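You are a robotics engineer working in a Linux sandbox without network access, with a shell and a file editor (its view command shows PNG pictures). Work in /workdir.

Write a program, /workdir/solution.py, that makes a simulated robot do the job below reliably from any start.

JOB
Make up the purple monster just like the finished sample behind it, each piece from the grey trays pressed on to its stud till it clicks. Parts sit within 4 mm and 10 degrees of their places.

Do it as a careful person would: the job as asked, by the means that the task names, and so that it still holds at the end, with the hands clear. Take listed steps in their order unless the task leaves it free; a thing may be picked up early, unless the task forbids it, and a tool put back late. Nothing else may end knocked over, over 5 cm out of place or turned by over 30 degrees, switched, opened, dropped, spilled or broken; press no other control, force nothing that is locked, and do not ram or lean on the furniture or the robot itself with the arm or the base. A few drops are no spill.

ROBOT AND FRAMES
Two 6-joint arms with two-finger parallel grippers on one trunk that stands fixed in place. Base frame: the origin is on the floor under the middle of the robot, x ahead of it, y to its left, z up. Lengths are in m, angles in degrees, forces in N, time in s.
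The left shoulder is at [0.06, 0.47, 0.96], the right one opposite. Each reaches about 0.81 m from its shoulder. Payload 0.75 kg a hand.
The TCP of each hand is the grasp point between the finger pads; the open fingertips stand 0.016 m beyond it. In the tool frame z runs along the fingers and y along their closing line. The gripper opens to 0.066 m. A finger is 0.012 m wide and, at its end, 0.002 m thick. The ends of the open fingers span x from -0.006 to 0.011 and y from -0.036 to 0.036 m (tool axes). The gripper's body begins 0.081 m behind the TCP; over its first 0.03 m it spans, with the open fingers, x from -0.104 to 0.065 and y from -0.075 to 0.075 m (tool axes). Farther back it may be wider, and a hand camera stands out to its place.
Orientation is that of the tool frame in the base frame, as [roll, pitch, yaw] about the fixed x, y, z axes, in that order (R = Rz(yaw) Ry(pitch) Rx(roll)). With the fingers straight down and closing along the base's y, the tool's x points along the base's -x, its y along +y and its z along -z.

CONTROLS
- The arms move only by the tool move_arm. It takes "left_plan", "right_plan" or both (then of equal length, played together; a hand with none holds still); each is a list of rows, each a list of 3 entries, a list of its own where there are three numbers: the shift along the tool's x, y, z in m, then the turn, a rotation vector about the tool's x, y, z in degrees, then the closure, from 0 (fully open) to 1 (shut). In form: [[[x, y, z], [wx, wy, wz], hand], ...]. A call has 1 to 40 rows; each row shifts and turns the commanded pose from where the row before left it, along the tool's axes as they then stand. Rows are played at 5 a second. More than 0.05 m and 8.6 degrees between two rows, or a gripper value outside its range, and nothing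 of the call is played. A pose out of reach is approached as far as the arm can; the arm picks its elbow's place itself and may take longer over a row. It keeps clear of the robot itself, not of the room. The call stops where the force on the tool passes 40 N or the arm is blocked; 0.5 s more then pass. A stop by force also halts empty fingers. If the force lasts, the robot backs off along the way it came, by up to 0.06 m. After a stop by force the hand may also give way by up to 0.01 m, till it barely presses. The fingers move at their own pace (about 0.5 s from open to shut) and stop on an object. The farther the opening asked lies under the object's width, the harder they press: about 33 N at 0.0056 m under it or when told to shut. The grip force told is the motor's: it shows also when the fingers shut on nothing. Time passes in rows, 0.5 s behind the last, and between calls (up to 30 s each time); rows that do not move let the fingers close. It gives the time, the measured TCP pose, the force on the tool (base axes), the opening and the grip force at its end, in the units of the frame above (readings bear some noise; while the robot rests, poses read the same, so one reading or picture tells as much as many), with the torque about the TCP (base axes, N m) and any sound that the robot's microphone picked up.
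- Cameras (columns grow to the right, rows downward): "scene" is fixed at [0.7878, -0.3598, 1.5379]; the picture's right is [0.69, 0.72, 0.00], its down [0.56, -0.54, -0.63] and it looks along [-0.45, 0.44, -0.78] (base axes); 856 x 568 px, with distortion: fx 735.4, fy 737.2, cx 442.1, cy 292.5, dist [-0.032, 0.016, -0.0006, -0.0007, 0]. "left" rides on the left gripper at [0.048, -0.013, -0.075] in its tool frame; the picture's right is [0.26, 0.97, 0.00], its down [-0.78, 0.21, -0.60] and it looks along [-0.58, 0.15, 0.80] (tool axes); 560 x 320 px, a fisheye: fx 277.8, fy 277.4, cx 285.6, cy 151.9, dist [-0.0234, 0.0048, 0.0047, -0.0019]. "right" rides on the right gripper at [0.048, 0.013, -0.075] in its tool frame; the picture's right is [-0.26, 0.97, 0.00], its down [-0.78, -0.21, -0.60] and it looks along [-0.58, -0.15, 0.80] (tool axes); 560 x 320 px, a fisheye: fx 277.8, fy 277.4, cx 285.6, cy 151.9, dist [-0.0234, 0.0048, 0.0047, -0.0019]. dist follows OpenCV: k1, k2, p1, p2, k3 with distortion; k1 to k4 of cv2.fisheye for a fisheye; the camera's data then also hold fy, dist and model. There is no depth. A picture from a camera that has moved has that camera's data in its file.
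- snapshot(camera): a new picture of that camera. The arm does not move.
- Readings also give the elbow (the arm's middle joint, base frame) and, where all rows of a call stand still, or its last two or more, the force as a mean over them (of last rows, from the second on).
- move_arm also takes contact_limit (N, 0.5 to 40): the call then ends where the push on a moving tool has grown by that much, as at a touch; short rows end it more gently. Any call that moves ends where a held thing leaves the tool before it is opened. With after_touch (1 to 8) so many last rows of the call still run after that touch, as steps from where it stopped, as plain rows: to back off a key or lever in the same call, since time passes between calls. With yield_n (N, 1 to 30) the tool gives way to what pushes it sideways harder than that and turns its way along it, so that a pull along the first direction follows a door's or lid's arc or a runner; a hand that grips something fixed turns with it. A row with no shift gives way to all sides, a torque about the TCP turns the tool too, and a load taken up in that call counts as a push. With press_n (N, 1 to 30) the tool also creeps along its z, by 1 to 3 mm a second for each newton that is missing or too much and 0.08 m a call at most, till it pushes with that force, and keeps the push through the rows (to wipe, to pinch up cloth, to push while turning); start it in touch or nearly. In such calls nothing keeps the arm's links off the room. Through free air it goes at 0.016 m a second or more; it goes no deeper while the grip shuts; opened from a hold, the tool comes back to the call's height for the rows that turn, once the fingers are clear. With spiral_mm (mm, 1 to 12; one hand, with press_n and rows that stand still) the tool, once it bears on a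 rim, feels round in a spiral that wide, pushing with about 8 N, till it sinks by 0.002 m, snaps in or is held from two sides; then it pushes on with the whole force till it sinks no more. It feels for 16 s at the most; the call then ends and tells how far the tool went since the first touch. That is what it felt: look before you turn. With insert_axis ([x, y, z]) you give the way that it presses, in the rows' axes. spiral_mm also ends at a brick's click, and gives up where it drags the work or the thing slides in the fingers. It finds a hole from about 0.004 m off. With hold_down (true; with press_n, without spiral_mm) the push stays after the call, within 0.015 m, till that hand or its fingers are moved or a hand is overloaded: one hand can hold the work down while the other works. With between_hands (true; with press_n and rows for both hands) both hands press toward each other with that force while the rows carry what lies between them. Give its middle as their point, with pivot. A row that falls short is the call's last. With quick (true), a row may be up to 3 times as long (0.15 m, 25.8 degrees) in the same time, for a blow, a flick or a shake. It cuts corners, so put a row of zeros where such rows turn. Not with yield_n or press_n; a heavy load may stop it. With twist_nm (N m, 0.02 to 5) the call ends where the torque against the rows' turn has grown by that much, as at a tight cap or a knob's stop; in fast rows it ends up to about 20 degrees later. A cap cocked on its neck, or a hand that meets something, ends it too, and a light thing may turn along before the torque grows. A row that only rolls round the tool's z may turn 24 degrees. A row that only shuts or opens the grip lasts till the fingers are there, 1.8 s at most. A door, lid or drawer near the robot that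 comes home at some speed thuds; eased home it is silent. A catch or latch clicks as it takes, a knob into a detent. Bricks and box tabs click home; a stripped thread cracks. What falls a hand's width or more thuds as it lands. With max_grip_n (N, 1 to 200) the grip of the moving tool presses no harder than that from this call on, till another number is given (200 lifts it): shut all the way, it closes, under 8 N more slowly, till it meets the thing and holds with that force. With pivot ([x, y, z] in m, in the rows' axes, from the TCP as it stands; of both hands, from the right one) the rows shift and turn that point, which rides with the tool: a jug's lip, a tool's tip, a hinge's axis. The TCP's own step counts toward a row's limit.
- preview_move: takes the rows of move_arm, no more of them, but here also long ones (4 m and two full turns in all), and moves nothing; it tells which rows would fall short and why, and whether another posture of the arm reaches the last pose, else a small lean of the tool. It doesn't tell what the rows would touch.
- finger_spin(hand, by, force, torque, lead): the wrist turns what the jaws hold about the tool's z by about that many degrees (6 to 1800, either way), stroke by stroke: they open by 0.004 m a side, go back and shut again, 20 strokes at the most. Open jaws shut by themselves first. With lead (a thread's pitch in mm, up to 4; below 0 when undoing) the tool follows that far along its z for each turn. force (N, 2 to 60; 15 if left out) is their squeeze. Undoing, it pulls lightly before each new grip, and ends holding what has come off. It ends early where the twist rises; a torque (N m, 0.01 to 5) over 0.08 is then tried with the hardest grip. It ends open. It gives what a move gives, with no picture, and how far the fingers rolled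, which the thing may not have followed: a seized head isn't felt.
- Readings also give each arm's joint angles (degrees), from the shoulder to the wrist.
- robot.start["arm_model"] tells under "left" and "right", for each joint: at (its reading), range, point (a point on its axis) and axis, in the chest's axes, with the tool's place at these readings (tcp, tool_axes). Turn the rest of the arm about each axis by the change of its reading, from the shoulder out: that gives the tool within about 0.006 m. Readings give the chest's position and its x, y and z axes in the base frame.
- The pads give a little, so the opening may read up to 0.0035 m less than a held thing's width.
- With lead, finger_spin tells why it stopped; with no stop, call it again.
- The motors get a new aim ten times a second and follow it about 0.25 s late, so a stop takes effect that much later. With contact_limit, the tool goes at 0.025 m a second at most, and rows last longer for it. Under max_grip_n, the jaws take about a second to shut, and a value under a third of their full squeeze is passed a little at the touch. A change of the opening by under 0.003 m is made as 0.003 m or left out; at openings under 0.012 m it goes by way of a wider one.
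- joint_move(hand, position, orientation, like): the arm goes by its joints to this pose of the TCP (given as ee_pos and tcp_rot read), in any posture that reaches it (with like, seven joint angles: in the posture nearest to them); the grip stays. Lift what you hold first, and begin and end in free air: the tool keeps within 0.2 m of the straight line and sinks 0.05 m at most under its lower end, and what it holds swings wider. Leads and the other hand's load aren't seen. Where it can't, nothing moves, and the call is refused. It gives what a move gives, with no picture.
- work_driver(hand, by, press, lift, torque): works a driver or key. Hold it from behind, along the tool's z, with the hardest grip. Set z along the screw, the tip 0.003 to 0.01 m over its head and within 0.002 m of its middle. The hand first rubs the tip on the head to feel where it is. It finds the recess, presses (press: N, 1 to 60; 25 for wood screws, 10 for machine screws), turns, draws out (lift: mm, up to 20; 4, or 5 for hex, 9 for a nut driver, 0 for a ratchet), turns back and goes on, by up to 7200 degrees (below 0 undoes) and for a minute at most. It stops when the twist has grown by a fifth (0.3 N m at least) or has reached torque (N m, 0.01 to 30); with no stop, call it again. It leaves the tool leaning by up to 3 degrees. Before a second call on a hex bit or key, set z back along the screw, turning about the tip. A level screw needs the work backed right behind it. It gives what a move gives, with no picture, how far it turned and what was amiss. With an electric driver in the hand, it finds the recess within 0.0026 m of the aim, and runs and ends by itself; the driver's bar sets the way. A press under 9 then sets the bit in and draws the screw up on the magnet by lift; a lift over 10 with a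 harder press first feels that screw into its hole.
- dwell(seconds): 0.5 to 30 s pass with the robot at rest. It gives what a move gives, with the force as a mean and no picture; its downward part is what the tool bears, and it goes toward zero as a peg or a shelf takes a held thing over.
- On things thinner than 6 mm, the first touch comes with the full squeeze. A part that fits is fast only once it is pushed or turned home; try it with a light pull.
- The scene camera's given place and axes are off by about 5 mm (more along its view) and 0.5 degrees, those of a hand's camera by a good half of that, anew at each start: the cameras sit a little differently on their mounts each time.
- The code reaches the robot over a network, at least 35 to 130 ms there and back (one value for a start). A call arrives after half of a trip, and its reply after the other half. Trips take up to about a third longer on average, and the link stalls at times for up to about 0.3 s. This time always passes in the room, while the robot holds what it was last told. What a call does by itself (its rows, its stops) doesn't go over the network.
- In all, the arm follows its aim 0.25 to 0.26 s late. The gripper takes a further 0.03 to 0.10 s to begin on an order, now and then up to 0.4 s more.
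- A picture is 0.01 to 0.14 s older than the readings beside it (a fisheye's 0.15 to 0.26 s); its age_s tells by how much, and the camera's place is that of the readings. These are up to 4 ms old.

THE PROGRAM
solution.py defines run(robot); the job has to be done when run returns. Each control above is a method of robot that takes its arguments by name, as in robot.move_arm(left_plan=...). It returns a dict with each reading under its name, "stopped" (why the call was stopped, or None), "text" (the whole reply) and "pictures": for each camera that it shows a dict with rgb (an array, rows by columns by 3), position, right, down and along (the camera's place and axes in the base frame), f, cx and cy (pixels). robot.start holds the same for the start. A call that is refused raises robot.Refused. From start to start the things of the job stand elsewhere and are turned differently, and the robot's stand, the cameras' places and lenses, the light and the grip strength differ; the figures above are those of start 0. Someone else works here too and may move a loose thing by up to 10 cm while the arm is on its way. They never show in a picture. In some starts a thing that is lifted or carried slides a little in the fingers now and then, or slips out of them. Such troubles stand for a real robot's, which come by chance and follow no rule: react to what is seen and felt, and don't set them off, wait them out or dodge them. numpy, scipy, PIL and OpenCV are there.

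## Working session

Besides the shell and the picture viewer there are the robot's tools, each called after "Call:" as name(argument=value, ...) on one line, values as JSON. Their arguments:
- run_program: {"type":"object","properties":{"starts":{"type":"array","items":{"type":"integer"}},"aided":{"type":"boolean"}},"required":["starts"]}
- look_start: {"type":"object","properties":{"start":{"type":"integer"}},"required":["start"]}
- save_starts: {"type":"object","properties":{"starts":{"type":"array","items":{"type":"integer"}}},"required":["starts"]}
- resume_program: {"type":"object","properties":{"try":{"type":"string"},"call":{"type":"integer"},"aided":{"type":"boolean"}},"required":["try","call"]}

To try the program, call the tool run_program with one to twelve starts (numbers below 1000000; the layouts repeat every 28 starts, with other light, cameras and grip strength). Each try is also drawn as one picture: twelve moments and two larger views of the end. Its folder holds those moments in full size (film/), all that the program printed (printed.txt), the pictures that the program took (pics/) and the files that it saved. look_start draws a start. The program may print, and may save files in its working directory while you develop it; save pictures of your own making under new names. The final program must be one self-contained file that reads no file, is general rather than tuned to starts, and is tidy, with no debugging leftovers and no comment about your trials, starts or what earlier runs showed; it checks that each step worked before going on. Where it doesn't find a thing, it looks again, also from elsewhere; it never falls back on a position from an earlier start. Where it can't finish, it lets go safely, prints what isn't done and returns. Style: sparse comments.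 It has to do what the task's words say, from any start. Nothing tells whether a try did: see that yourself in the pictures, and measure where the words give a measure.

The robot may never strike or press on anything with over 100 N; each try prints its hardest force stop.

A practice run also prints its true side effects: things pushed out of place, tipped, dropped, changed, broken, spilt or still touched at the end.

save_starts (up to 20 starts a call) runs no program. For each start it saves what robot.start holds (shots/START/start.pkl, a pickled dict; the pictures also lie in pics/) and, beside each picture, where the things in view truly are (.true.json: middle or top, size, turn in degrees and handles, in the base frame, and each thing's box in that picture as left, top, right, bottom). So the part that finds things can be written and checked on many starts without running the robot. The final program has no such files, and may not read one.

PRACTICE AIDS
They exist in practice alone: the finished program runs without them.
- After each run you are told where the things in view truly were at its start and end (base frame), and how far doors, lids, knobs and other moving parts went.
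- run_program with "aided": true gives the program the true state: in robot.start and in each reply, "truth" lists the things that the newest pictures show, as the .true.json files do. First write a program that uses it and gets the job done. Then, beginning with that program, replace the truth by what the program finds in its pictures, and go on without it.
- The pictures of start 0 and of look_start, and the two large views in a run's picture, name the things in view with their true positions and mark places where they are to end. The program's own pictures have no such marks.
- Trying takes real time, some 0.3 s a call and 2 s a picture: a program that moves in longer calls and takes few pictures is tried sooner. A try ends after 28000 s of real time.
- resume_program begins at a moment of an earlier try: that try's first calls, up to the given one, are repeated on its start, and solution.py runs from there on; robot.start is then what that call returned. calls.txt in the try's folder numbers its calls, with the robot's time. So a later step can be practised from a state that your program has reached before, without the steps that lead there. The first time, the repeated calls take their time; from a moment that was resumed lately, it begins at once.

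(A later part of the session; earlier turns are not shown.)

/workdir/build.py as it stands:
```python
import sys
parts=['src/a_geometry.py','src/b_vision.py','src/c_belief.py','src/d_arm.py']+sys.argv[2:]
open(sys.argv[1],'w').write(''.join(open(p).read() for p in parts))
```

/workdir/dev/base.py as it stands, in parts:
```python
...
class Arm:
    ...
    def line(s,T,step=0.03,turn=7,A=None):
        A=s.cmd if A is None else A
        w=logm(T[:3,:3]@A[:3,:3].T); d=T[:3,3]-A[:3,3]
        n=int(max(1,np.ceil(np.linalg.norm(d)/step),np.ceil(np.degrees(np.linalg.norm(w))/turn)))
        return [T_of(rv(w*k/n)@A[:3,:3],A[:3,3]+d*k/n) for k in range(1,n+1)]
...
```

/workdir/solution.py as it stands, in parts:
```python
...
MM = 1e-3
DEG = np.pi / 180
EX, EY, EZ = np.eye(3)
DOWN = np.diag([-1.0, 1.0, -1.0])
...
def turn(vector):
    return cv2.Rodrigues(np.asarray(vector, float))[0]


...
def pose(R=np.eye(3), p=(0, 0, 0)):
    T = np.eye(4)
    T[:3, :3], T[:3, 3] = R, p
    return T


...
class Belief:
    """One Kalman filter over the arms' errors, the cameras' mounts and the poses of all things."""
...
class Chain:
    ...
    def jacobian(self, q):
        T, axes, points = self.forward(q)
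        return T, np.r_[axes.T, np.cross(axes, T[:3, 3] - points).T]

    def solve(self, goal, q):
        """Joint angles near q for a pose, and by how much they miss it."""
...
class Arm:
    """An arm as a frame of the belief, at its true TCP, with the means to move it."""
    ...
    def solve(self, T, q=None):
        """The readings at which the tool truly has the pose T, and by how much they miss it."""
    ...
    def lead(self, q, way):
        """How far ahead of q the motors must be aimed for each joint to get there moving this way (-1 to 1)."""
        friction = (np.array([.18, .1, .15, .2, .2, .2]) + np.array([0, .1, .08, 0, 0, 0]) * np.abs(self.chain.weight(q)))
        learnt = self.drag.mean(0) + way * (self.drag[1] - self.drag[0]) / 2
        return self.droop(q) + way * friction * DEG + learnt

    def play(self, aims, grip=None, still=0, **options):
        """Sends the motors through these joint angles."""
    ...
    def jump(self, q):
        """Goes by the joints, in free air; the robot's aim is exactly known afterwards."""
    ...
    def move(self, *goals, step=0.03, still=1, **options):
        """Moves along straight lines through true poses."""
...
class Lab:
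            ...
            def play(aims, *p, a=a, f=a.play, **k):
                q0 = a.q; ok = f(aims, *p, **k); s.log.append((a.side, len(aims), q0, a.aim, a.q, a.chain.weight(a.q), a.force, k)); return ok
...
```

```bash
cd /workdir; cut -c1-170 runs/013_start3/printed.txt | head -150
```

```text
look 0 cal tool [ 1.32 -0.18  0.38] [-0.08  0.14  0.03] body [-0.19 -0.23] 0.10
look 1 cal tool [0.98 0.55 0.96] [-0.21 -0.04  0.28] body [0.29 0.32] -0.09
look 2 cal tool [-0.04 -0.34 -0.07] [-0.06 -0.08 -0.  ] body [-0.08 -0.06] -0.00
look 3 pin tool [-0.22 -0.39  0.23] [-0.14 -0.12 -0.06] body [-0.14 -0.05] 0.01
settle 9 [ 0.21  0.29 -0.17]
grip 0.005 26.1 [-0.1  -0.91  2.48]
moved 0.005 [ 3.16 -3.36 -3.53] [0.32 0.19 0.81] None
look 4 dragged tool [ 0.03 -0.28  0.7 ] [-0.17 -0.05  0.02] body [0.87 0.78] 2.40
look 5 dragged tool [ 0.03 -0.07  0.09] [-0.09 -0.05  0.02] body [0.03 0.06] -0.02
body [0.32 0.18 0.75] -6.800915938961333
look 6 over tool [-0.33  0.12 -1.48] [ 0.04 -0.17 -0.02] body [-0.07  0.06] -0.02
look 7 near tool [-0.35  0.3  -0.18] [0.13 0.04 0.02] body [ 0.01 -0.08] -0.03
settle 1 [0.18 0.07 0.13] [ 0.04 -0.2   0.16]
grip 0.0191 26.1
in hand [-0.66  0.01 18.21] [ 0. -0. -1.]
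look 8 held tool [-0.04  0.1   0.03] [ 0.03  0.02 -0.02] body [-0.   -0.01] -0.00
in hand [-0.26 -0.06 18.52] [ 0.03  0.   -1.  ]
look 9 above tool [-0.07  0.09  0.73] [ 0.1  -0.18 -0.04] body [ 0.19 -0.23] 0.15
look 10 hover tool [0.19 0.21 0.14] [ 0.04 -0.1   0.03] body [-0.2  0. ] -0.08
close [3.86 0.29 9.11] [-1.84 -0.07] F [ 2.4 -2.7 -2.8] c-q [-0.21 -1.86 -0.19 -0.   -0.    0.  ] w 0.0191  
 g7.0 [4.06 0.3  9.42] [-1.86 -0.02] F [ 1.2 -1.5 -2. ] c-q [-0.18 -1.59 -0.12 -0.02 -0.3   0.01] w 0.0191  
 g5.0 [ 5.   -0.25  9.53] [-2.08  0.18] F [ 1.6 -1.9 -1.7] c-q [-0.15 -1.33 -0.06  0.01 -0.31 -0.01] w 0.0191  
 g3.0 [ 6.24 -1.29  9.54] [-2.37  0.47] F [ 2.6 -3.4  0. ] c-q [-0.13 -1.09  0.03  0.03 -0.22 -0.02] w 0.0191  
 g1.0 [ 7.11 -2.14  9.46] [-2.57  0.67] F [ 0.2 -1.9  0.8] c-q [-0.12 -0.89  0.13  0.04 -0.24 -0.04] w 0.0191  
 g-1.0 [ 7.55 -2.65  8.97] [-2.76  0.88] F [ 1.8 -1.9  1.2] c-q [-0.13 -0.64  0.07  0.03 -0.14 -0.  ] w 0.0191  
 g-3.0 [ 7.68 -2.66  8.58] [-2.83  0.97] F [ 0.8 -1.1  1.4] c-q [-0.11 -0.41  0.04  0.02 -0.23 -0.01] w 0.0191  
 g-5.0 [ 8.17 -2.95  7.78] [-3.   1.1] F [-1.  -0.5  2.9] c-q [-0.1  -0.22  0.01  0.07 -0.17 -0.04] w 0.0191  
 g-7.0 [ 8.2  -3.04  6.19] [-2.99  1.08] F [-0.1  0.5  6.9] c-q [-0.11 -0.19  0.05  0.07 -0.26 -0.06] w 0.0191  
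 g-9.0 [ 8.65 -3.13  5.81] [-3.11  1.19] F [0.1 0.  7.2] c-q [-0.08  0.04  0.03  0.09 -0.31 -0.07] w 0.0189  
look 11 hover tool [ 0.   -0.07 -0.07] [ 0.1  -0.1   0.02] body [-0.11  0.31] -0.22
close [ 4.31 -1.66  9.48] [ 1.52 -1.76] F [-2.6  4.3  0.5] c-q [ 0.12 -0.22 -0.61 -0.   -0.1   0.19] w 0.0189  
 g7.0 [ 4.4  -1.72  7.68] [ 1.62 -1.89] F [-2.8  3.8  1.4] c-q [ 0.11 -0.3  -0.42  0.04 -0.38  0.16] w 0.0189  
 g5.0 [ 4.98 -2.17  5.88] [ 1.59 -1.84] F [-1.3  3.4  0.9] c-q [ 0.13 -0.35 -0.27  0.02 -0.43  0.16] w 0.0189  
 g3.0 [ 5.49 -2.64  5.69] [ 1.45 -1.73] F [-1.9  3.   5. ] c-q [ 0.12 -0.13 -0.2   0.06 -0.53  0.12] w 0.0189  
 g1.0 [ 6.   -3.12  5.5 ] [ 1.31 -1.6 ] F [-1.8  2.6  7.1] c-q [ 0.13  0.09 -0.14  0.06 -0.62  0.1 ] w 0.0189  
 g-1.0 [ 7.47 -3.17  3.72] [ 1.18 -1.45] F [-2.2  2.1  8.2] c-q [ 0.27  0.09 -0.06  0.06 -0.5   0.06] w 0.0185  
 g-3.0 [ 7.74 -3.37  3.4 ] [ 1.1  -1.39] F [-1.6  4.1 14.2] c-q [ 0.26  0.3  -0.01  0.09 -0.66  0.03] w 0.0185  
 g-5.0 [ 8.43 -3.7   2.41] [ 0.98 -1.3 ] F [-2.2  4.7 15. ] c-q [ 0.29  0.41  0.06  0.11 -0.69  0.02] w 0.0185  
 g-7.0 [ 8.84 -4.28  1.01] [ 0.91 -1.2 ] F [-2.   4.4 15.7] c-q [ 0.28  0.46  0.14  0.1  -0.69 -0.  ] w 0.0185  
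 g-9.0 [ 9.2  -4.54 -1.28] [ 0.86 -1.19] F [-1.5  3.2 14.9] c-q [ 0.28  0.4   0.2   0.13 -0.65  0.07] w 0.0187  
look 12 hover tool [0.11 0.14 0.11] [-0.02 -0.06  0.02] body [-0.63 -0.17] -0.06
close [3.15 0.1  8.84] [ 7.05 -1.91] F [-0.6  0.  -3.4] c-q [ 0.27 -1.83 -0.65  0.05  0.12  0.12] w 0.0183  
 g7.0 [ 3.28 -0.1   9.16] [ 6.98 -1.87] F [-1.   1.2 -2.6] c-q [ 0.25 -1.53 -0.57  0.07 -0.18  0.12] w 0.0183  
 g5.0 [ 3.9  -0.76  9.36] [ 6.85 -1.72] F [ 0.6 -0.8 -2. ] c-q [ 0.26 -1.27 -0.46  0.03 -0.34  0.13] w 0.0183  
 g3.0 [ 4.44 -1.34  9.47] [ 6.67 -1.56] F [-0.1  0.1 -0.7] c-q [ 0.25 -0.99 -0.41  0.03 -0.44  0.14] w 0.0183  
 g1.0 [ 5.45 -2.38  9.49] [ 6.46 -1.33] F [-0.2  0.5 -0.2] c-q [ 0.25 -0.76 -0.27 -0.   -0.48  0.11] w 0.0183  
 g-1.0 [ 6.71 -3.52  9.42] [ 6.11 -1.  ] F [-0.7  1.   0.8] c-q [ 0.25 -0.5  -0.24 -0.02 -0.29  0.13] w 0.0183  
 g-3.0 [ 7.63 -4.23  8.64] [ 5.98 -0.85] F [0.  0.8 2.1] c-q [ 0.28 -0.39 -0.1  -0.05 -0.34  0.16] w 0.0183  
 g-5.0 [ 7.15 -4.29  6.44] [ 6.06 -0.92] F [-1.   1.5  1.3] c-q [ 0.23 -0.4  -0.1  -0.08 -0.43  0.16] w 0.0183  
 g-7.0 [ 7.59 -4.43  4.73] [ 6.01 -0.89] F [-0.8  0.4  2.1] c-q [ 0.25 -0.37 -0.04 -0.08 -0.46  0.18] w 0.0183  
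 g-9.0 [ 8.32 -4.98  3.35] [ 5.85 -0.75] F [ 0.4 -0.5  1.4] c-q [ 0.26 -0.28 -0.01 -0.09 -0.37  0.21] w 0.0183  
look 13 hover tool [0.21 0.34 0.34] [-0.03 -0.06 -0.04] body [-0.78  0.4 ] -0.28
close [2.07 0.05 9.2 ] [ 4.48 -1.89] F [ 3.4 -2.   3.8] c-q [ 0.55 -0.44  0.1  -0.13  0.25  0.23] w 0.0183  
 g7.0 [2.09 0.03 9.12] [ 4.47 -1.86] F [ 3.2 -2.3  6.8] c-q [ 0.56 -0.18  0.15 -0.18 -0.03  0.29] w 0.0183  
 g5.0 [ 2.26 -0.21  8.93] [ 4.37 -1.69] F [ 2.3 -1.4  6.5] c-q [ 0.58  0.12  0.1  -0.27 -0.08  0.36] w 0.0183  
 g3.0 [ 2.96 -0.63  8.33] [ 4.22 -1.6 ] F [1.6 0.4 9.1] c-q [ 0.58  0.29  0.19 -0.23 -0.16  0.38] w 0.0183  
 g1.0 [ 4.35 -1.91  6.47] [ 3.89 -1.36] F [ 3.2 -0.7  7.8] c-q [ 0.57  0.25  0.27 -0.17  0.2   0.43] w 0.0183  
 g-1.0 [ 2.65 -0.96  2.53] [ 4.23 -1.74] F [ 1.7 -0.4  8.1] c-q [ 0.48  0.04  0.2  -0.19 -0.03  0.47] w 0.0183  
 g-3.0 [ 2.94 -1.27  2.13] [ 4.14 -1.62] F [2.5 0.2 9.4] c-q [ 0.49  0.28  0.22 -0.25 -0.13  0.53] w 0.0183  
 g-5.0 [ 3.46 -1.91  1.66] [ 3.99 -1.49] F [ 1.2 -0.1 11.5] c-q [ 0.48  0.47  0.28 -0.26 -0.18  0.56] w 0.0183  
 g-7.0 [ 3.81 -2.18  1.27] [ 3.94 -1.42] F [-0.3  1.9 16.7] c-q [ 0.49  0.67  0.36 -0.31 -0.38  0.62] w 0.0183  
 g-9.0 [ 3.96 -2.38  1.17] [ 3.89 -1.36] F [-0.7  4.5 21.1] c-q [ 0.49  0.95  0.39 -0.35 -0.59  0.67] w 0.0183  
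look 14 hover tool [-0.41 -0.06 -0.07] [ 0.08 -0.17  0.  ] body [-2.23 -0.22] -2.12
close [ 0.33 -0.42  9.32] [ 2.47 -0.14] F [ 0.1 -0.4 -4.4] c-q [ 0.37 -1.53 -0.64 -0.31 -0.02  0.51] w 0.0183  
 g7.0 [ 0.79 -1.61  9.73] [2.29 0.09] F [ 1.1 -1.3 -2.9] c-q [ 0.32 -1.23 -0.54 -0.4  -0.11  0.57] w 0.0183  
 g5.0 [ 1.98 -2.73 10.3 ] [1.98 0.47] F [ 1.5 -0.8 -1.3] c-q [ 0.35 -0.9  -0.5  -0.46  0.    0.57] w 0.0183  
 g3.0 [ 2.48 -4.11 10.43] [1.78 0.74] F [-0.2  0.5  0.2] c-q [ 0.27 -0.65 -0.4  -0.51 -0.03  0.46] w 0.0183  
 g1.0 [ 2.7  -4.62 10.64] [1.68 0.87] F [-1.2  1.8  0.1] c-q [ 0.25 -0.35 -0.35 -0.6  -0.21  0.55] w 0.0183  
 g-1.0 [ 3.71 -5.41  9.47] [1.46 1.05] F [-1.1  1.6  3.2] c-q [ 0.26 -0.27 -0.29 -0.58 -0.04  0.6 ] w 0.0183  
 g-3.0 [ 4.56 -6.42  7.89] [1.28 1.22] F [0.6 0.6 2. ] c-q [ 0.24 -0.28 -0.2  -0.57  0.12  0.59] w 0.0183  
 g-5.0 [ 4.76 -6.38  6.21] [1.3  1.19] F [-0.7  1.4  2.2] c-q [ 0.26 -0.26 -0.14 -0.61  0.01  0.62] w 0.0183  
 g-7.0 [ 4.7  -6.5   4.89] [1.3  1.16] F [0.4 0.  1.4] c-q [ 0.24 -0.17 -0.1  -0.63 -0.15  0.67] w 0.0183  
 g-9.0 [ 5.57 -7.08  3.92] [1.12 1.29] F [0.3 1.  4.5] c-q [ 0.25 -0.06 -0.04 -0.59 -0.1   0.67] w 0.0183  
look 15 hover tool [0.   0.16 0.13] [ 0.01 -0.08  0.  ] body [-1.98  0.81] -1.53
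close [ 0.13 -0.1   9.53] [ 5.97 -2.18] F [ 1.6 -3.   6.7] c-q [ 0.17  0.24  0.32 -0.11  0.67  0.22] w 0.0183  
 g7.0 [ 0.12 -0.07  9.44] [ 6.   -2.24] F [ 1.9 -1.8 10.8] c-q [ 0.16  0.5   0.43 -0.29  0.26  0.43] w 0.0183  
 g5.0 [ 0.25 -0.16  9.33] [ 5.97 -2.24] F [-0.1  0.4 15.3] c-q [ 0.17  0.78  0.5  -0.49 -0.03  0.76] w 0.0183  
 g3.0 [ 1.28 -0.5   8.56] [ 5.78 -2.08] F [ 0.   0.  17.2] c-q [ 0.24  0.94  0.53 -0.6   0.04  0.98] w 0.0183  
 g1.0 [0.51 1.2  2.33] [ 6.11 -2.46] F [ 1.3 -2.5 10.3] c-q [ 0.26  0.39  0.46 -0.49  0.11  0.55] w 0.0183  
 g-1.0 [0.86 0.83 2.14] [ 5.89 -2.43] F [-1.   1.4 17. ] c-q [ 0.17  0.66  0.48 -0.36 -0.02  0.36] w 0.0183  
 g-3.0 [1.31 0.63 2.05] [ 5.8  -2.38] F [-2.2  2.9 20.4] c-q [ 0.18  0.93  0.55 -0.52 -0.26  0.59] w 0.0183  
 g-5.0 [1.47 0.44 2.06] [ 5.73 -2.35] F [-3.6  4.7 24.3] c-q [ 0.17  1.23  0.59 -0.71 -0.5   0.87] w 0.0183  
 g-7.0 [ 1.38  0.19 -1.44] [ 5.67 -2.29] F [-2.3  2.8 21.4] c-q [ 0.13  1.07  0.48 -0.76 -0.15  0.85] w 0.0183  
 g-9.0 [ 1.61 -0.14 -1.52] [ 5.36 -2.43] F [-5.2  7.7 26.9] c-q [-0.07  1.34  0.52 -0.31 -0.39  0.38] w 0.0181  
look 16 pushed tool [0.29 0.23 0.15] [ 0.04 -0.02  0.  ] body [-2.78  0.52] -1.97
pushed [ 6.14  1.12 -2.24] [ 5.44 -2.93] F [-5.2  7.7 26.9] c-q [-0.07  1.34  0.52 -0.31 -0.39  0.38] w 0.0181  
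look 17 left tool [-0.02  0.09 -0.05] [ 0.01 -0.01  0.03] body [-0.07  0.22] 0.03
left [ 1.81  0.28 -1.6 ] [ 2.08 -1.23] F [-0.13 -0.22 -3.83] c-q [ 0.11 -1.36 -1.02 -0.18  0.75  0.19] w 0.0332  
look 18 over tool [-0.51 -0.17  0.02] [ 0.03  0.   -0.01] body [ 0.19 -0.25] -0.04
look 19 near tool [ 0.31  0.01 -0.01] [ 0.05 -0.   -0.02] body [ 0.25 -0.29] -0.03
settle 9 [-0.1   1.65 -0.8 ] [-0.    0.07 -0.08]
grip 0.0191 26.4
in hand [-0.9  -0.   18.21] [ 0.01  0.   -1.  ]
look 20 held tool [-0.13  0.19  0.18] [-0.06 -0.03 -0.01] body [ 0.08 -0.2 ] -0.00
in hand [-1.53 -0.03 16.96] [-0.09  0.   -1.  ]
look 21 above tool [-0.37 -0.73  0.29] [-0.04 -0.19  0.04] body [-0.2   0.05] 0.06
look 22 hover tool [-0.01 -0.09 -0.27] [-0.12  0.02  0.01] body [ 0.24 -0.19] -0.13
close [-0.25  5.21  9.53] [-2.08  0.86] F [ 3.8 -3.8 -2.6] c-q [-0.14 -1.42 -0.14 -0.23  0.29  0.22] w 0.0189  
 g7.0 [0.19 5.49 9.25] [-2.33  0.96] F [ 1.8 -2.3 -0.7] c-q [-0.09 -1.1  -0.26 -0.18  0.36  0.18] w 0.0189  
 g5.0 [1.38 5.12 9.2 ] [-2.6   1.09] F [ 2.3 -2.3 -0.2] c-q [-0.06 -0.88 -0.16 -0.15  0.35  0.09] w 0.0189  
 g3.0 [2.17 4.76 9.13] [-2.85  1.2 ] F [ 0.3 -0.6  1. ] c-q [-0.06 -0.63 -0.13 -0.12  0.33  0.08] w 0.0189  
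 g1.0 [2.97 4.29 9.16] [-3.1   1.31] F [ 0.2 -0.2  2.1] c-q [-0.08 -0.37 -0.09 -0.09  0.3   0.01] w 0.0189  
 g-1.0 [2.6  4.77 7.23] [-2.91  1.21] F [-0.6  0.3  2.2] c-q [-0.04 -0.38 -0.04 -0.09  0.05  0.03] w 0.0189  
 g-3.0 [3.66 4.5  6.98] [-3.15  1.26] F [-0.7  0.7  6. ] c-q [-0.04 -0.19  0.06  0.01 -0.01 -0.  ] w 0.0189  
 g-5.0 [4.28 4.3  6.9 ] [-3.34  1.37] F [-3.7  3.3 11.4] c-q [-0.01  0.07  0.07 -0.01 -0.07  0.02] w 0.0189  
 g-7.0 [5.41 4.23 6.82] [-3.6   1.45] F [-2.2  3.  14.3] c-q [ 0.02  0.31  0.13  0.08 -0.09  0.01] w 0.0189  
 g-9.0 [6.63 3.86 6.76] [-3.9   1.62] F [-2.2  1.2 16.5] c-q [ 0.07  0.55  0.17  0.06 -0.04  0.04] w 0.0189  
look 23 hover tool [-0.   -0.06 -0.26] [-0.11  0.02 -0.  ] body [-0.1   0.16] -0.22
close [-0.18  3.3   8.67] [0.37 0.09] F [-0.7  1.5 -2.1] c-q [ 0.4  -1.36 -0.73 -0.36  0.23  0.62] w 0.0189  
 g7.0 [0.78 2.56 9.19] [0.1  0.22] F [-0.4  0.  -0.8] c-q [ 0.36 -1.06 -0.61 -0.34  0.11  0.6 ] w 0.0189  
 g5.0 [2.05 1.89 9.33] [-0.19  0.39] F [ 0.1  0.9 -0.3] c-q [ 0.37 -0.82 -0.5  -0.36  0.09  0.61] w 0.0189  
 g3.0 [2.75 1.08 9.45] [-0.43  0.53] F [-1.1  2.1  1.3] c-q [ 0.32 -0.55 -0.42 -0.37  0.02  0.5 ] w 0.0189  
 g1.0 [3.25 0.88 8.55] [-0.49  0.58] F [-2.6  2.8  2.2] c-q [ 0.34 -0.44 -0.34 -0.39 -0.1   0.52] w 0.0189  
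 g-1.0 [4.16 0.36 7.18] [-0.68  0.66] F [-3.5  3.7  5. ] c-q [ 0.32 -0.4  -0.26 -0.37 -0.01  0.55] w 0.0189  
 g-3.0 [4.99 0.12 7.3 ] [-0.87  0.76] F [-2.6  3.1  7.8] c-q [ 0.35 -0.14 -0.18 -0.37 -0.14  0.52] w 0.0189  
 g-5.0 [ 5.84 -0.22  7.04] [-1.04  0.87] F [-3.4  4.9 11.8] c-q [ 0.37  0.07 -0.1  -0.39 -0.23  0.54] w 0.0189  
 g-7.0 [ 7.19 -0.33  6.57] [-1.29  0.98] F [-4.1  5.1 15.6] c-q [ 0.44  0.23 -0.   -0.37 -0.21  0.57] w 0.0189  
 g-9.0 [ 8.44 -0.49  6.48] [-1.55  1.08] F [-2.4  3.3 15. ] c-q [ 0.49  0.45  0.09 -0.34 -0.25  0.59] w 0.0189  
look 24 hover tool [-0.   -0.02  0.02] [-0.1  -0.03  0.01] body [-0.47  0.08] 0.37
close [0.07 2.55 8.95] [ 0.32 -0.08] F [ 3.1 -2.3 -2. ] c-q [ 0.52 -1.96  0.34 -0.39  0.07  0.64] w 0.0189  
 g7.0 [-0.23  2.07  9.04] [ 0.32 -0.08] F [ 4.4 -3.3 -2.2] c-q [ 0.43 -1.69  0.41 -0.38 -0.27  0.55] w 0.0189  
 g5.0 [0.43 1.5  8.18] [-0.05 -0.  ] F [ 3.8 -2.5 -0.6] c-q [ 0.34 -1.48  0.33 -0.21 -0.05  0.19] w 0.0189  
 g3.0 [0.14 1.12 7.79] [-0.16 -0.02] F [ 1.9 -2.2 -1.2] c-q [ 0.23 -1.22  0.29 -0.11 -0.18  0.06] w 0.0189  
 g1.0 [0.65 0.58 8.09] [-0.37  0.1 ] F [ 1.2 -0.7  0.7] c-q [ 0.2  -0.9   0.31 -0.12 -0.29  0.05] w 0.0189  
 g-1.0 [ 1.83 -0.12  8.03] [-0.72  0.3 ] F [ 1.  -1.4  1.9] c-q [ 0.2  -0.64  0.34 -0.13 -0.17  0.06] w 0.0189  
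 g-3.0 [ 2.49 -0.42  7.57] [-0.93  0.39] F [ 0.6 -0.4  1.9] c-q [ 0.2  -0.42  0.35 -0.09 -0.17 -0.01] w 0.0189  
 g-5.0 [ 2.86 -0.52  6.46] [-1.02  0.4 ] F [0.7 0.3 4.1] c-q [ 0.19 -0.31  0.38 -0.05 -0.23 -0.02] w 0.0189  
 g-7.0 [ 3.23 -0.57  6.28] [-1.15  0.46] F [-0.1  1.9  8.7] c-q [ 0.21 -0.05  0.39 -0.03 -0.36 -0.02] w 0.0189  
 g-9.0 [ 3.9 -0.5  6. ] [-1.35  0.43] F [-1.5  2.5 13.1] c-q [ 0.2   0.18  0.42  0.14 -0.47 -0.13] w 0.0189  
look 25 hover tool [ 0.01 -0.01 -0.05] [-0.08 -0.01  0.  ] body [-0.01 -0.1 ] -0.03
close [0.27 1.75 9.09] [ 0.22 -0.06] F [ 0.3 -0.3  1.4] c-q [ 0.08 -0.49  0.36 -0.04  0.11  0.18] w 0.0189  
 g7.0 [-0.33  2.3   6.85] [ 0.48 -0.22] F [-0.3 -0.3  2.3] c-q [ 0.09 -0.57  0.44 -0.02 -0.2   0.19] w 0.0189  
 g5.0 [-0.29  1.88  5.27] [ 0.45 -0.16] F [ 0.  -0.4  2.5] c-q [ 0.06 -0.52  0.46 -0.07 -0.21  0.19] w 0.0189  
 g3.0 [0.2  1.68 4.68] [ 0.35 -0.11] F [ 1.2 -1.7  3.7] c-q [ 0.07 -0.35  0.54 -0.06 -0.35  0.2 ] w 0.0189  
 g1.0 [-0.01  1.65  2.27] [ 0.4  -0.16] F [ 0.4 -0.3  5.1] c-q [ 0.04 -0.42  0.55 -0.04 -0.37  0.22] w 0.0189  
 g-1.0 [0.32 1.4  1.8 ] [ 0.23 -0.07] F [ 1.2 -0.8  7.1] c-q [ 0.03 -0.18  0.52 -0.04 -0.38  0.22] w 0.0189  
 g-3.0 [1.06 1.25 0.91] [ 0.03 -0.  ] F [-0.5  0.7 10.6] c-q [ 0.05 -0.02  0.54  0.01 -0.34  0.21] w 0.0189  
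 g-5.0 [2.34 1.09 0.56] [-0.27  0.19] F [ 0.6  0.  12.2] c-q [ 0.13  0.2   0.55 -0.02 -0.24  0.21] w 0.0189  
 g-7.0 [2.84 0.99 0.15] [-0.42  0.2 ] F [-1.5  2.2 16.8] c-q [ 0.12  0.42  0.59  0.07 -0.34  0.18] w 0.0189  snap
look 26 pushed tool [ 0.2  -0.01  1.06] [-0.22 -0.26  0.03] body [3.29 0.7 ] 0.39
pushed [-0.33  0.14 -0.88] [-0.74  0.06] F [-1.5  2.2 16.8] c-q [ 0.12  0.42  0.59  0.07 -0.34  0.18] w 0.0189  snap
look 27 left tool [-0.52 -0.31 -0.63] [ 0.03 -0.33  0.12] body [-1.49 -0.15] -0.10
left [-0.58  0.27 -0.2 ] [ 0.97 -0.35] F [ 1.99 -1.62 -3.02] c-q [ 0.09 -1.61 -0.49 -0.01  0.42  0.16] w 0.0328  
look 28 over tool [ 0.61 -0.2   0.11] [0.   0.06 0.09] body [0.05 0.05] -0.02
look 29 near tool [ 0.41  0.04 -0.1 ] [-0.04  0.08  0.  ] body [0.02 0.01] -0.01
settle 9 [-7.51 23.36 -0.94] [-0.82 -6.16  0.08]
grip 0.0 20.5
in hand [-19.87   0.01  27.97] [-0.11 -0.   -0.99]
look 30 held tool [ 0.42 -0.13  0.03] [ 0.01  0.1  -0.03] body [ 0.01 -0.01] -0.00
in hand [-20.12   0.01  27.9 ] [-0.11 -0.   -0.99]
```

View /workdir/runs/013_start3/film.png

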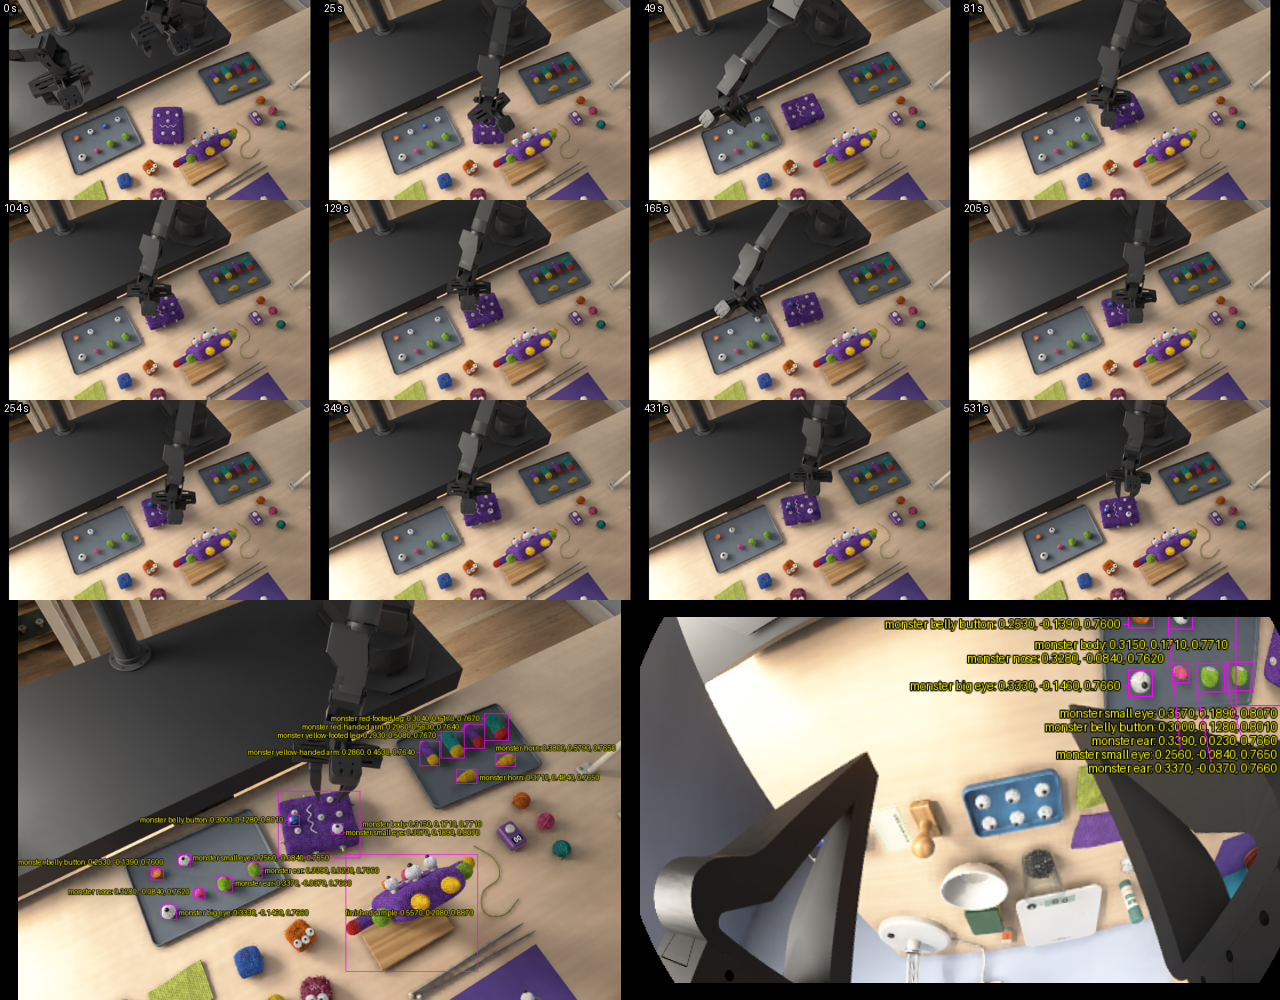

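```bash
cd /workdir; cat dev/e4.py dev/e5.py; cut -c1-150 runs/012_start3/printed.txt | head -90; tail -3 runs/013_start3/calls.txt; ls -la --time-style=full-iso runs/013_start3 | head -8
```

```text
def run(robot):
    B = Belief(); L = Arm(robot, B, 'left'); R = Arm(robot, B, 'right'); R.jump(R.solve(pose(DOWN, [.25, -.35, 1.05]))[0]); out = []
    L.jump(L.solve(pose(turn(EZ * .4) @ DOWN, [.36, .28, .86]))[0]); T = L.chain.forward(L.aim)[0]; c = L.aim
    for name, d in (('rz', [0, 0, 0, 0, 0, .1]), ('ry', [0, 0, 0, 0, .1, 0]), ('rx', [0, 0, 0, .1, 0, 0]), ('z', [0, 0, .0003, 0, 0, 0]), ('x', [.0003, 0, 0, 0, 0, 0])):
        for sg in [1] * 22 + [-1] * 22:
            v = np.array(d) * sg; L.take(robot.move_arm(left_plan=[[v[:3].tolist(), v[3:].tolist(), 0]]))
            T = T @ pose(turn(v[3:] * DEG), v[:3]); c = L.chain.solve(T, c)[0]; out.append((name, c, L.q))
    pickle.dump(out, open('out.pkl', 'wb'))
def run(robot):
    B = Belief(); L = Arm(robot, B, 'left'); R = Arm(robot, B, 'right'); R.jump(R.solve(pose(DOWN, [.25, -.35, 1.05]))[0]); rng = np.random.default_rng(0)
    L.jump(L.q)
    def err(T): return (T - L.world)[:3, 3] / MM
    for i in range(6):
        T = pose(turn(EZ * rng.uniform(0, 1.5)) @ DOWN, [rng.uniform(.3, .42), rng.uniform(.05, .28), .86]); d = -EZ if i % 2 else -EY
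        L.move(shifted(T, -d * .03)); L.move(T, step=.01); q = L.solve(T)[0]; J = L.chain.jacobian(q)[1]
        way = np.linalg.solve(J, np.r_[0, 0, 0, d]); s = np.where(way >= 0, 1, -1); c = q + L.lead(q, s); ex = np.array([.6, 1.6, 1.1, .6, .6, .6]) * DEG * s
        o = []
        for k in range(5):
            L.play([c - ex, c - ex, c - ex / 2, c], still=1); e = err(T); o.append(e)
            c = c + np.linalg.solve(J, np.r_[0, 0, 0, e * MM])
        print('A', i, *o, 'lag', (L.aim - L.q) / DEG, s, L.chain.weight(q)[1:3]); c = L.aim; o = []
        for k in range(1, 4): L.play([c + way * .003 * k]); o.append(err(shifted(T, d * .003 * k)))
        print('   on', *o)
        if i < 3:
            o = []; t0 = L.reply['time_s']
            for k in range(6):
                aim = L.aim + np.array([0, 0, 0, .15, .15, .15]) * DEG; Tc = L.chain.forward(aim)[0]
                L.take(robot.joint_move(hand='left', position=Tc[:3, 3].tolist(), orientation=Rotation.from_matrix(Tc[:3, :3]).as_euler('xyz', True).tolist(), like=np.insert(np.degrees(aim), 2, 0).tolist())); L.aim = aim
                o.append((aim - L.q)[3:] / DEG)
            print('   B', *o, L.reply['time_s'] - t0)
A 0 [-0.81 -0.09 -3.08] [0.02 1.07 0.13] [ 0.43 -2.24  3.38] [-0.1   1.49 -2.96] [ 0.01 -0.03  0.31] lag [ 0.19 -0.32 -0.91 -0.17  0.16  0.23] [ 1  1 
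   on [-0.1   0.57  0.37] [-0.5   0.46  0.6 ] [-0.02  0.38  1.25]
   B [-0.    0.33  0.26] [0.03 0.06 0.03] [0.17 0.18 0.16] [ 0.27 -0.17 -0.09] [ 0.42 -0.05  0.06] [0.02 0.   0.16] 4.899999999999999
A 1 [-1.34  0.67 -2.06] [ 0.17 -0.43 -0.49] [ 0.77 -0.05  1.21] [-1.42  1.44 -0.56] [ 0.99 -0.36  0.6 ] lag [-0.29 -0.24 -0.12  0.23  0.11 -0.32] [-1 
   on [ 1.28 -0.45 -0.31] [ 1.39 -0.46 -0.52] [ 1.61 -0.67 -1.02]
   B [-0.04  0.01 -0.08] [0.09 0.13 0.08] [ 0.25  0.28 -0.07] [-0.09 -0.    0.05] [ 0.06  0.18 -0.1 ] [0.2  0.29 0.07] 5.0
A 2 [-0.86 -0.05 -2.23] [-0.84  1.24 -1.32] [ 1.36 -0.56  1.53] [ 0.66 -0.56  0.34] [-0.26 -0.15 -0.65] lag [ 0.25 -0.05 -1.13 -0.39  0.35  0.2 ] [ 1 
   on [-0.64  0.43  0.59] [-1.05 -0.17 -0.29] [-0.67  0.14 -0.54]
   B [-0.23  0.49  0.44] [-0.1   0.06  0.41] [ 0.15  0.22 -0.16] [0.03 0.08 0.01] [0.18 0.19 0.16] [0.11 0.03 0.01] 4.900000000000006
A 3 [ 0.06  1.99 -3.72] [-1.   -0.13  1.86] [-0.8  -0.24  1.46] [ 1.17 -0.31 -1.45] [-0.01 -2.11  0.83] lag [-0.08 -0.29 -0.58  0.21  0.18 -0.08] [-1 
   on [ 0.5  -2.23  0.41] [ 0.22 -1.65 -0.08] [-0.25 -0.89 -0.55]
A 4 [-0.66 -0.27 -0.89] [0.06 1.21 1.18] [ 0.35 -0.97 -1.03] [ 0.04  0.42 -0.11] [-0.23 -1.49 -0.23] lag [ 0.38  0.05 -1.15 -0.28  0.5   0.22] [ 1  1 
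   on [ 0.36 -1.1  -0.31] [ 0.74 -0.5  -0.27] [ 0.33 -1.19  0.16]
A 5 [-0.55  1.44 -2.11] [-0.62 -1.95  1.06] [ 0.78  0.73 -0.43] [0.59 0.13 0.46] [-0.03  0.33 -1.13] lag [-0.28 -0.06 -0.43  0.23  0.17 -0.43] [-1  1 
   on [-0.59  0.6  -0.52] [-0.41  0.32 -1.33] [-0.18  0.19 -0.83]
563 528.7 s move_arm
564 530.6 s move_arm
565 530.7 s snapshot
total 25260
drwxr-xr-x  4 agent agent    4096 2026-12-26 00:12:33.821987013 +0000 .
drwxr-xr-x 13 agent agent    4096 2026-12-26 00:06:40.593972115 +0000 ..
-rw-r--r--  1 agent agent   11663 1970-01-01 00:00:00.000000000 +0000 calls.txt
drwxr-xr-x  2 agent agent    4096 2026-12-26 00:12:33.677987007 +0000 film
-rw-r--r--  1 agent agent 1491094 1970-01-01 00:00:00.000000000 +0000 film.png
drwxr-xr-x  2 agent agent    4096 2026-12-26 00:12:13.629704152 +0000 pics
-rw-r--r--  1 agent agent   30035 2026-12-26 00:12:14.129986183 +0000 printed.txt
```

```bash
cd /workdir; cat > tmp/p4.py <<'EOF'
import pickle,numpy as np,cv2
o=pickle.load(open('runs/011_start3/out.pkl','rb'))
C=np.degrees([x[1] for x in o]);Q=np.degrees([x[2] for x in o])
im=np.full((1200,1400,3),255,np.uint8)
for j in range(6):
    y0=100+200*j; s=75/max(.6,np.abs(C[:,j]-C[0,j]).max())
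    cv2.line(im,(0,y0),(1400,y0),(220,220,220))
    cv2.putText(im,'j%d  1deg=%dpx'%(j,s),(2,y0-80),0,.5,(0,0,0))
    for A,col in((C,(255,0,0)),(Q,(0,0,255))):
        P=np.c_[20+6.2*np.arange(len(A)),y0-(A[:,j]-C[0,j])*s].astype(np.int32)
        cv2.polylines(im,[P],False,col,1,cv2.LINE_AA)
for k in range(6): cv2.line(im,(int(20+6.2*44*k),0),(int(20+6.2*44*k),1200),(180,180,180))
cv2.imwrite('tmp/z.png',im)
EOF
python tmp/p4.py
```

```text
(no output)
```

View /workdir/tmp/z.png

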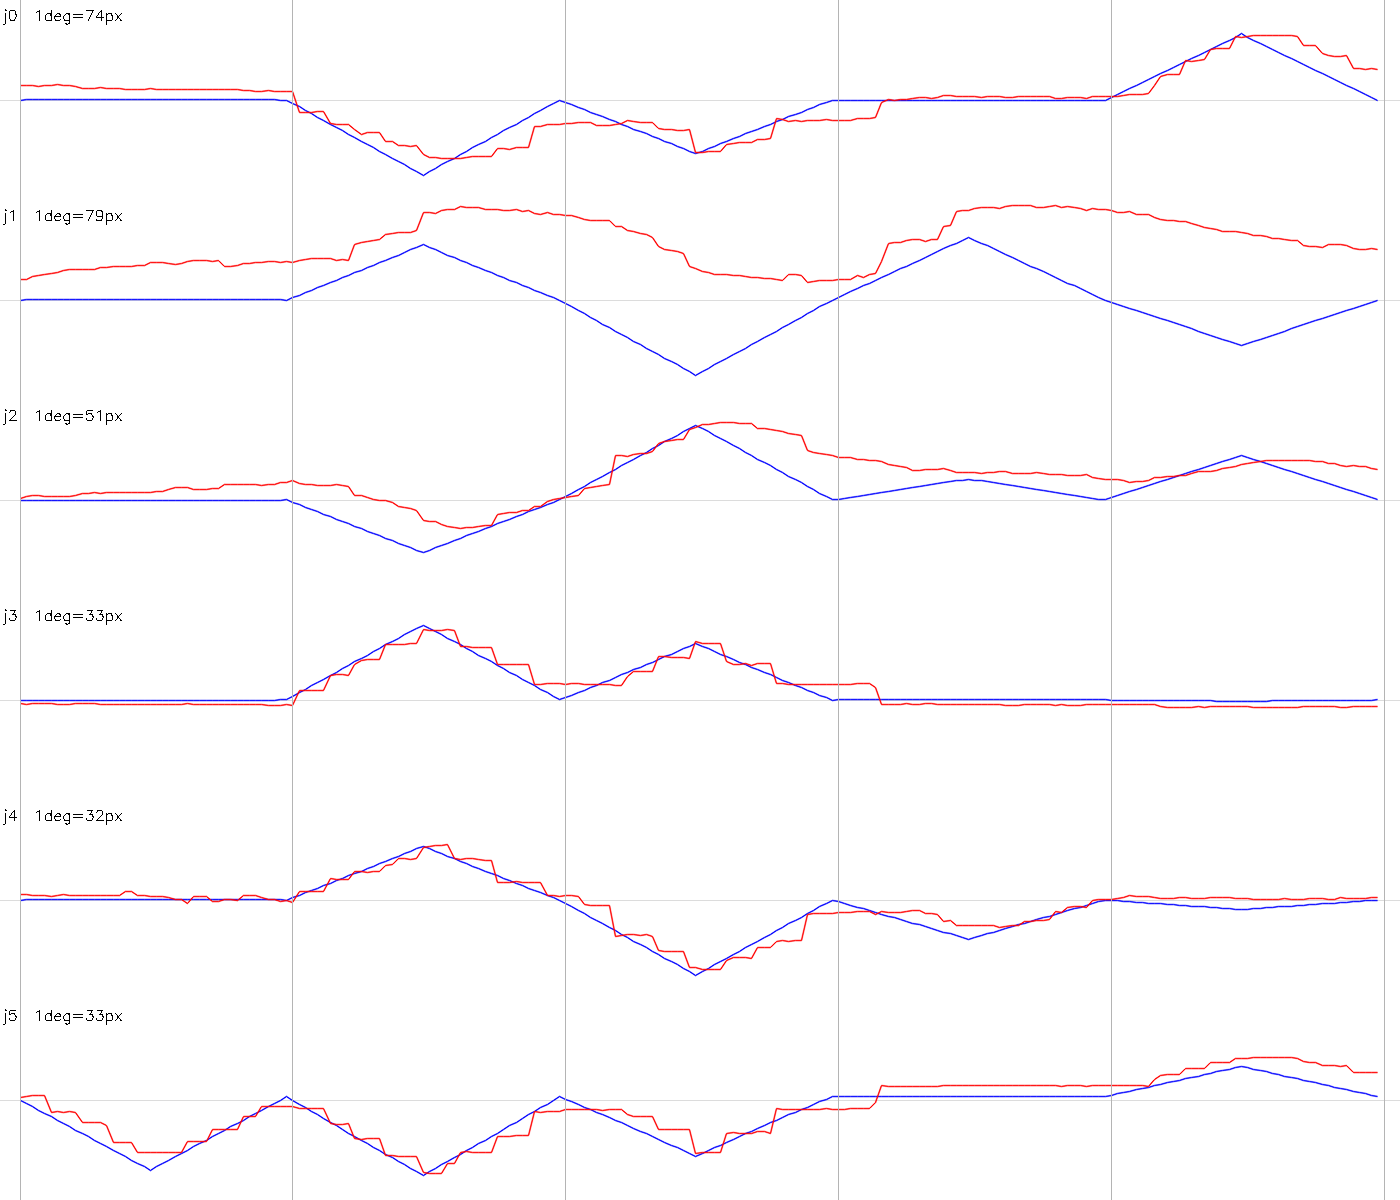

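```bash
cd /workdir; cat > dev/e7.py <<'EOF'
def run(robot):
    B = Belief(); L = Arm(robot, B, 'left'); R = Arm(robot, B, 'right'); R.jump(R.solve(pose(DOWN, [.25, -.35, 1.05]))[0]); rng = np.random.default_rng(0)
    L.jump(L.q); out = []; roll = np.r_[0, 0, 0, 0, 0, DEG]
    for i in range(4):
        T = pose(turn(EZ * rng.uniform(0, 1.5)) @ DOWN, [rng.uniform(.3, .5), rng.uniform(.1, .28), .90]); d = -EZ if i % 2 else -EY
        T[0, 3] = min(T[0, 3], .40)
        L.move(T); q0 = L.solve(T)[0]; J = L.chain.jacobian(q0)[1]
        way = np.linalg.solve(J, np.r_[0, 0, 0, d]); s = np.where(way >= 0, 1, -1); ex = np.array([.6, 1.8, 1.2, .8, .8, .8]) * DEG * s
        for mode in range(4):
            E = []
            for k in range(7):
                q = q0 + np.linalg.solve(J, np.r_[0, 0, 0, rng.normal(0, 1.5 * MM, 3)]); c = q + L.lead(q, s)
                path = [c - ex, c - ex, c - ex * .66, c - ex * .33, c]
                if mode == 0: aims = path + [c]
                if mode == 1: aims = path + [c + roll, c, c + roll, c]
                if mode == 2: aims = [c - ex, c - ex] + [c - ex * f + roll * (n % 2) * 1.5 for n, f in enumerate([.8, .6, .45, .3, .2, .1, .05, 0, 0, 0, 0])]
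                if mode == 3: aims = [c - ex, c - ex, c, c]
                L.play(aims); E.append(np.r_[(L.q - q) / DEG, (J @ (L.q - q))[3:] / MM]); out.append((i, mode, q, c, L.q))
            E = np.array(E)[1:]; print(i, mode, 'mean', E.mean(0), 'sd', E.std(0, ddof=1))
    pickle.dump(out, open('out.pkl', 'wb'))
EOF
python build.py solution.py dev/dbg.py dev/e7.py
```

```text
(no output)
```

Call:
run_program(starts=[3], aided=true)

```text
start 3: the program ran to its end; ended at 262 s after 118 calls; force stops 0; side effects: none; picture: runs/014_start3/film.png
truly, at the start (base frame, m): monster body middle [0.381, 0.173, 0.771], turned 61.0 degrees; monster big eye middle [0.335, -0.155, 0.766], turned -93.0 degrees; monster nose middle [0.337, -0.1, 0.762], turned -93.0 degrees; monster small eye middle [0.262, 0.019, 0.765], turned -93.0 degrees; monster belly button middle [0.26, -0.036, 0.76], turned -93.0 degrees; monster horn middle [0.38, 0.579, 0.765], turned 80.0 degrees; monster ear middle [0.342, 0.015, 0.766], turned -93.0 degrees; monster yellow-handed arm middle [0.286, 0.453, 0.764], turned -96.0 degrees; monster red-footed leg middle [0.304, 0.617, 0.767], turned -96.0 degrees; monster small eye middle [0.257, -0.091, 0.765], turned -93.0 degrees; monster belly button middle [0.255, -0.146, 0.76], turned -93.0 degrees; monster horn middle [0.371, 0.484, 0.765], turned 80.0 degrees; monster ear middle [0.34, -0.045, 0.766], turned -93.0 degrees; monster red-handed arm middle [0.296, 0.563, 0.764], turned -96.0 degrees; monster yellow-footed leg middle [0.293, 0.508, 0.767], turned -96.0 degrees; face tray middle [0.298, -0.068, 0.755], turned -93.0 degrees
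truly, at the end (base frame, m): monster body middle [0.381, 0.173, 0.771], turned 61.0 degrees; monster big eye middle [0.335, -0.155, 0.766], turned -93.0 degrees; monster nose middle [0.337, -0.1, 0.762], turned -93.0 degrees; monster small eye middle [0.262, 0.019, 0.765], turned -93.0 degrees; monster belly button middle [0.26, -0.036, 0.76], turned -93.0 degrees; monster horn middle [0.38, 0.579, 0.765], turned 80.0 degrees; monster ear middle [0.342, 0.015, 0.766], turned -93.0 degrees; monster yellow-handed arm middle [0.286, 0.453, 0.764], turned -96.0 degrees; monster red-footed leg middle [0.304, 0.617, 0.767], turned -96.0 degrees; monster small eye middle [0.257, -0.091, 0.765], turned -93.0 degrees; monster belly button middle [0.255, -0.146, 0.76], turned -93.0 degrees; monster horn middle [0.371, 0.484, 0.765], turned 80.0 degrees; monster ear middle [0.34, -0.045, 0.766], turned -93.0 degrees; monster red-handed arm middle [0.296, 0.563, 0.764], turned -96.0 degrees; monster yellow-footed leg middle [0.293, 0.508, 0.767], turned -96.0 degrees; three-eyed monster topper middle [0.488, 0.039, 0.771], turned -76.0 degrees
0 0 mean [ 0.11 -0.32 -0.01 -0.07 -0.12  0.15 -0.03 -1.01  2.63] sd [0.06 0.1  0.16 0.11 0.09 0.17 0.37 0.65 0.61]
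0 1 mean [ 0.19 -0.11 -0.35 -0.18  0.29  0.54 -0.15 -1.35  2.67] sd [0.05 0.14 0.2  0.04 0.23 0.16 0.6  0.26 0.41]
0 2 mean [ 0.17 -0.25 -0.29 -0.15  0.28  0.59 -0.23 -1.19  3.49] sd [0.05 0.15 0.19 0.06 0.14 0.14 0.39 0.58 0.5 ]
0 3 mean [ 0.12 -0.49  0.02 -0.05  0.03  0.07 -0.43 -0.74  3.93] sd [0.09 0.13 0.18 0.18 0.15 0.23 0.34 0.62 0.39]
1 0 mean [ 0.16 -0.44 -0.15  0.16  0.14  0.09 -0.08 -1.76  3.7 ] sd [0.07 0.07 0.15 0.1  0.13 0.06 0.4  0.75 0.42]
1 1 mean [ 0.19 -0.3   0.06  0.15  0.08  0.3  -1.17 -1.34  1.77] sd [0.06 0.04 0.07 0.05 0.11 0.23 0.33 0.46 0.55]
1 2 mean [ 0.16 -0.28 -0.09  0.2   0.09  0.36 -0.47 -1.72  2.3 ] sd [0.05 0.07 0.09 0.04 0.11 0.11 0.34 0.3  0.45]
1 3 mean [ 0.21 -0.32 -0.33  0.22  0.23  0.13  0.18 -2.56  3.73] sd [0.1  0.12 0.22 0.05 0.25 0.13 0.72 0.62 0.62]
2 0 mean [ 0.28 -0.21 -0.39 -0.06  0.37  0.39 -0.12 -2.15  3.36] sd [0.08 0.08 0.12 0.1  0.15 0.17 0.46 0.4  0.27]
2 1 mean [ 0.34 -0.11 -0.59 -0.1   0.57  0.81  0.01 -2.64  3.61] sd [0.07 0.08 0.14 0.15 0.15 0.17 0.26 0.49 0.42]
2 2 mean [ 0.3  -0.06 -0.82 -0.06  0.72  0.64  0.73 -2.91  4.29] sd [0.03 0.13 0.12 0.08 0.1  0.08 0.4  0.33 0.49]
2 3 mean [ 0.34 -0.14 -0.66 -0.05  0.55  0.36  0.36 -3.03  4.14] sd [0.14 0.16 0.2  0.16 0.19 0.21 0.37 0.58 0.24]
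3 0 mean [ 0.18 -0.02 -0.78  0.19  0.41  0.06  0.68 -3.55  3.78] sd [0.14 0.11 0.14 0.12 0.21 0.17 0.62 0.47 1.31]
3 1 mean [ 0.26  0.14 -0.7   0.17  0.38  0.57 -0.01 -3.53  2.3 ] sd [0.04 0.1  0.05 0.06 0.1  0.09 0.45 0.4  0.78]
3 2 mean [ 0.38  0.15 -0.76  0.19  0.26  0.84 -0.19 -4.67  2.5 ] sd [0.14 0.14 0.18 0.12 0.1  0.34 1.   0.38 0.54]
3 3 mean [ 0.5  -0.15 -0.73  0.12  0.43  0.67 -0.94 -4.72  4.49] sd [0.08 0.13 0.11 0.15 0.16 0.14 0.48 0.45 0.85]
```

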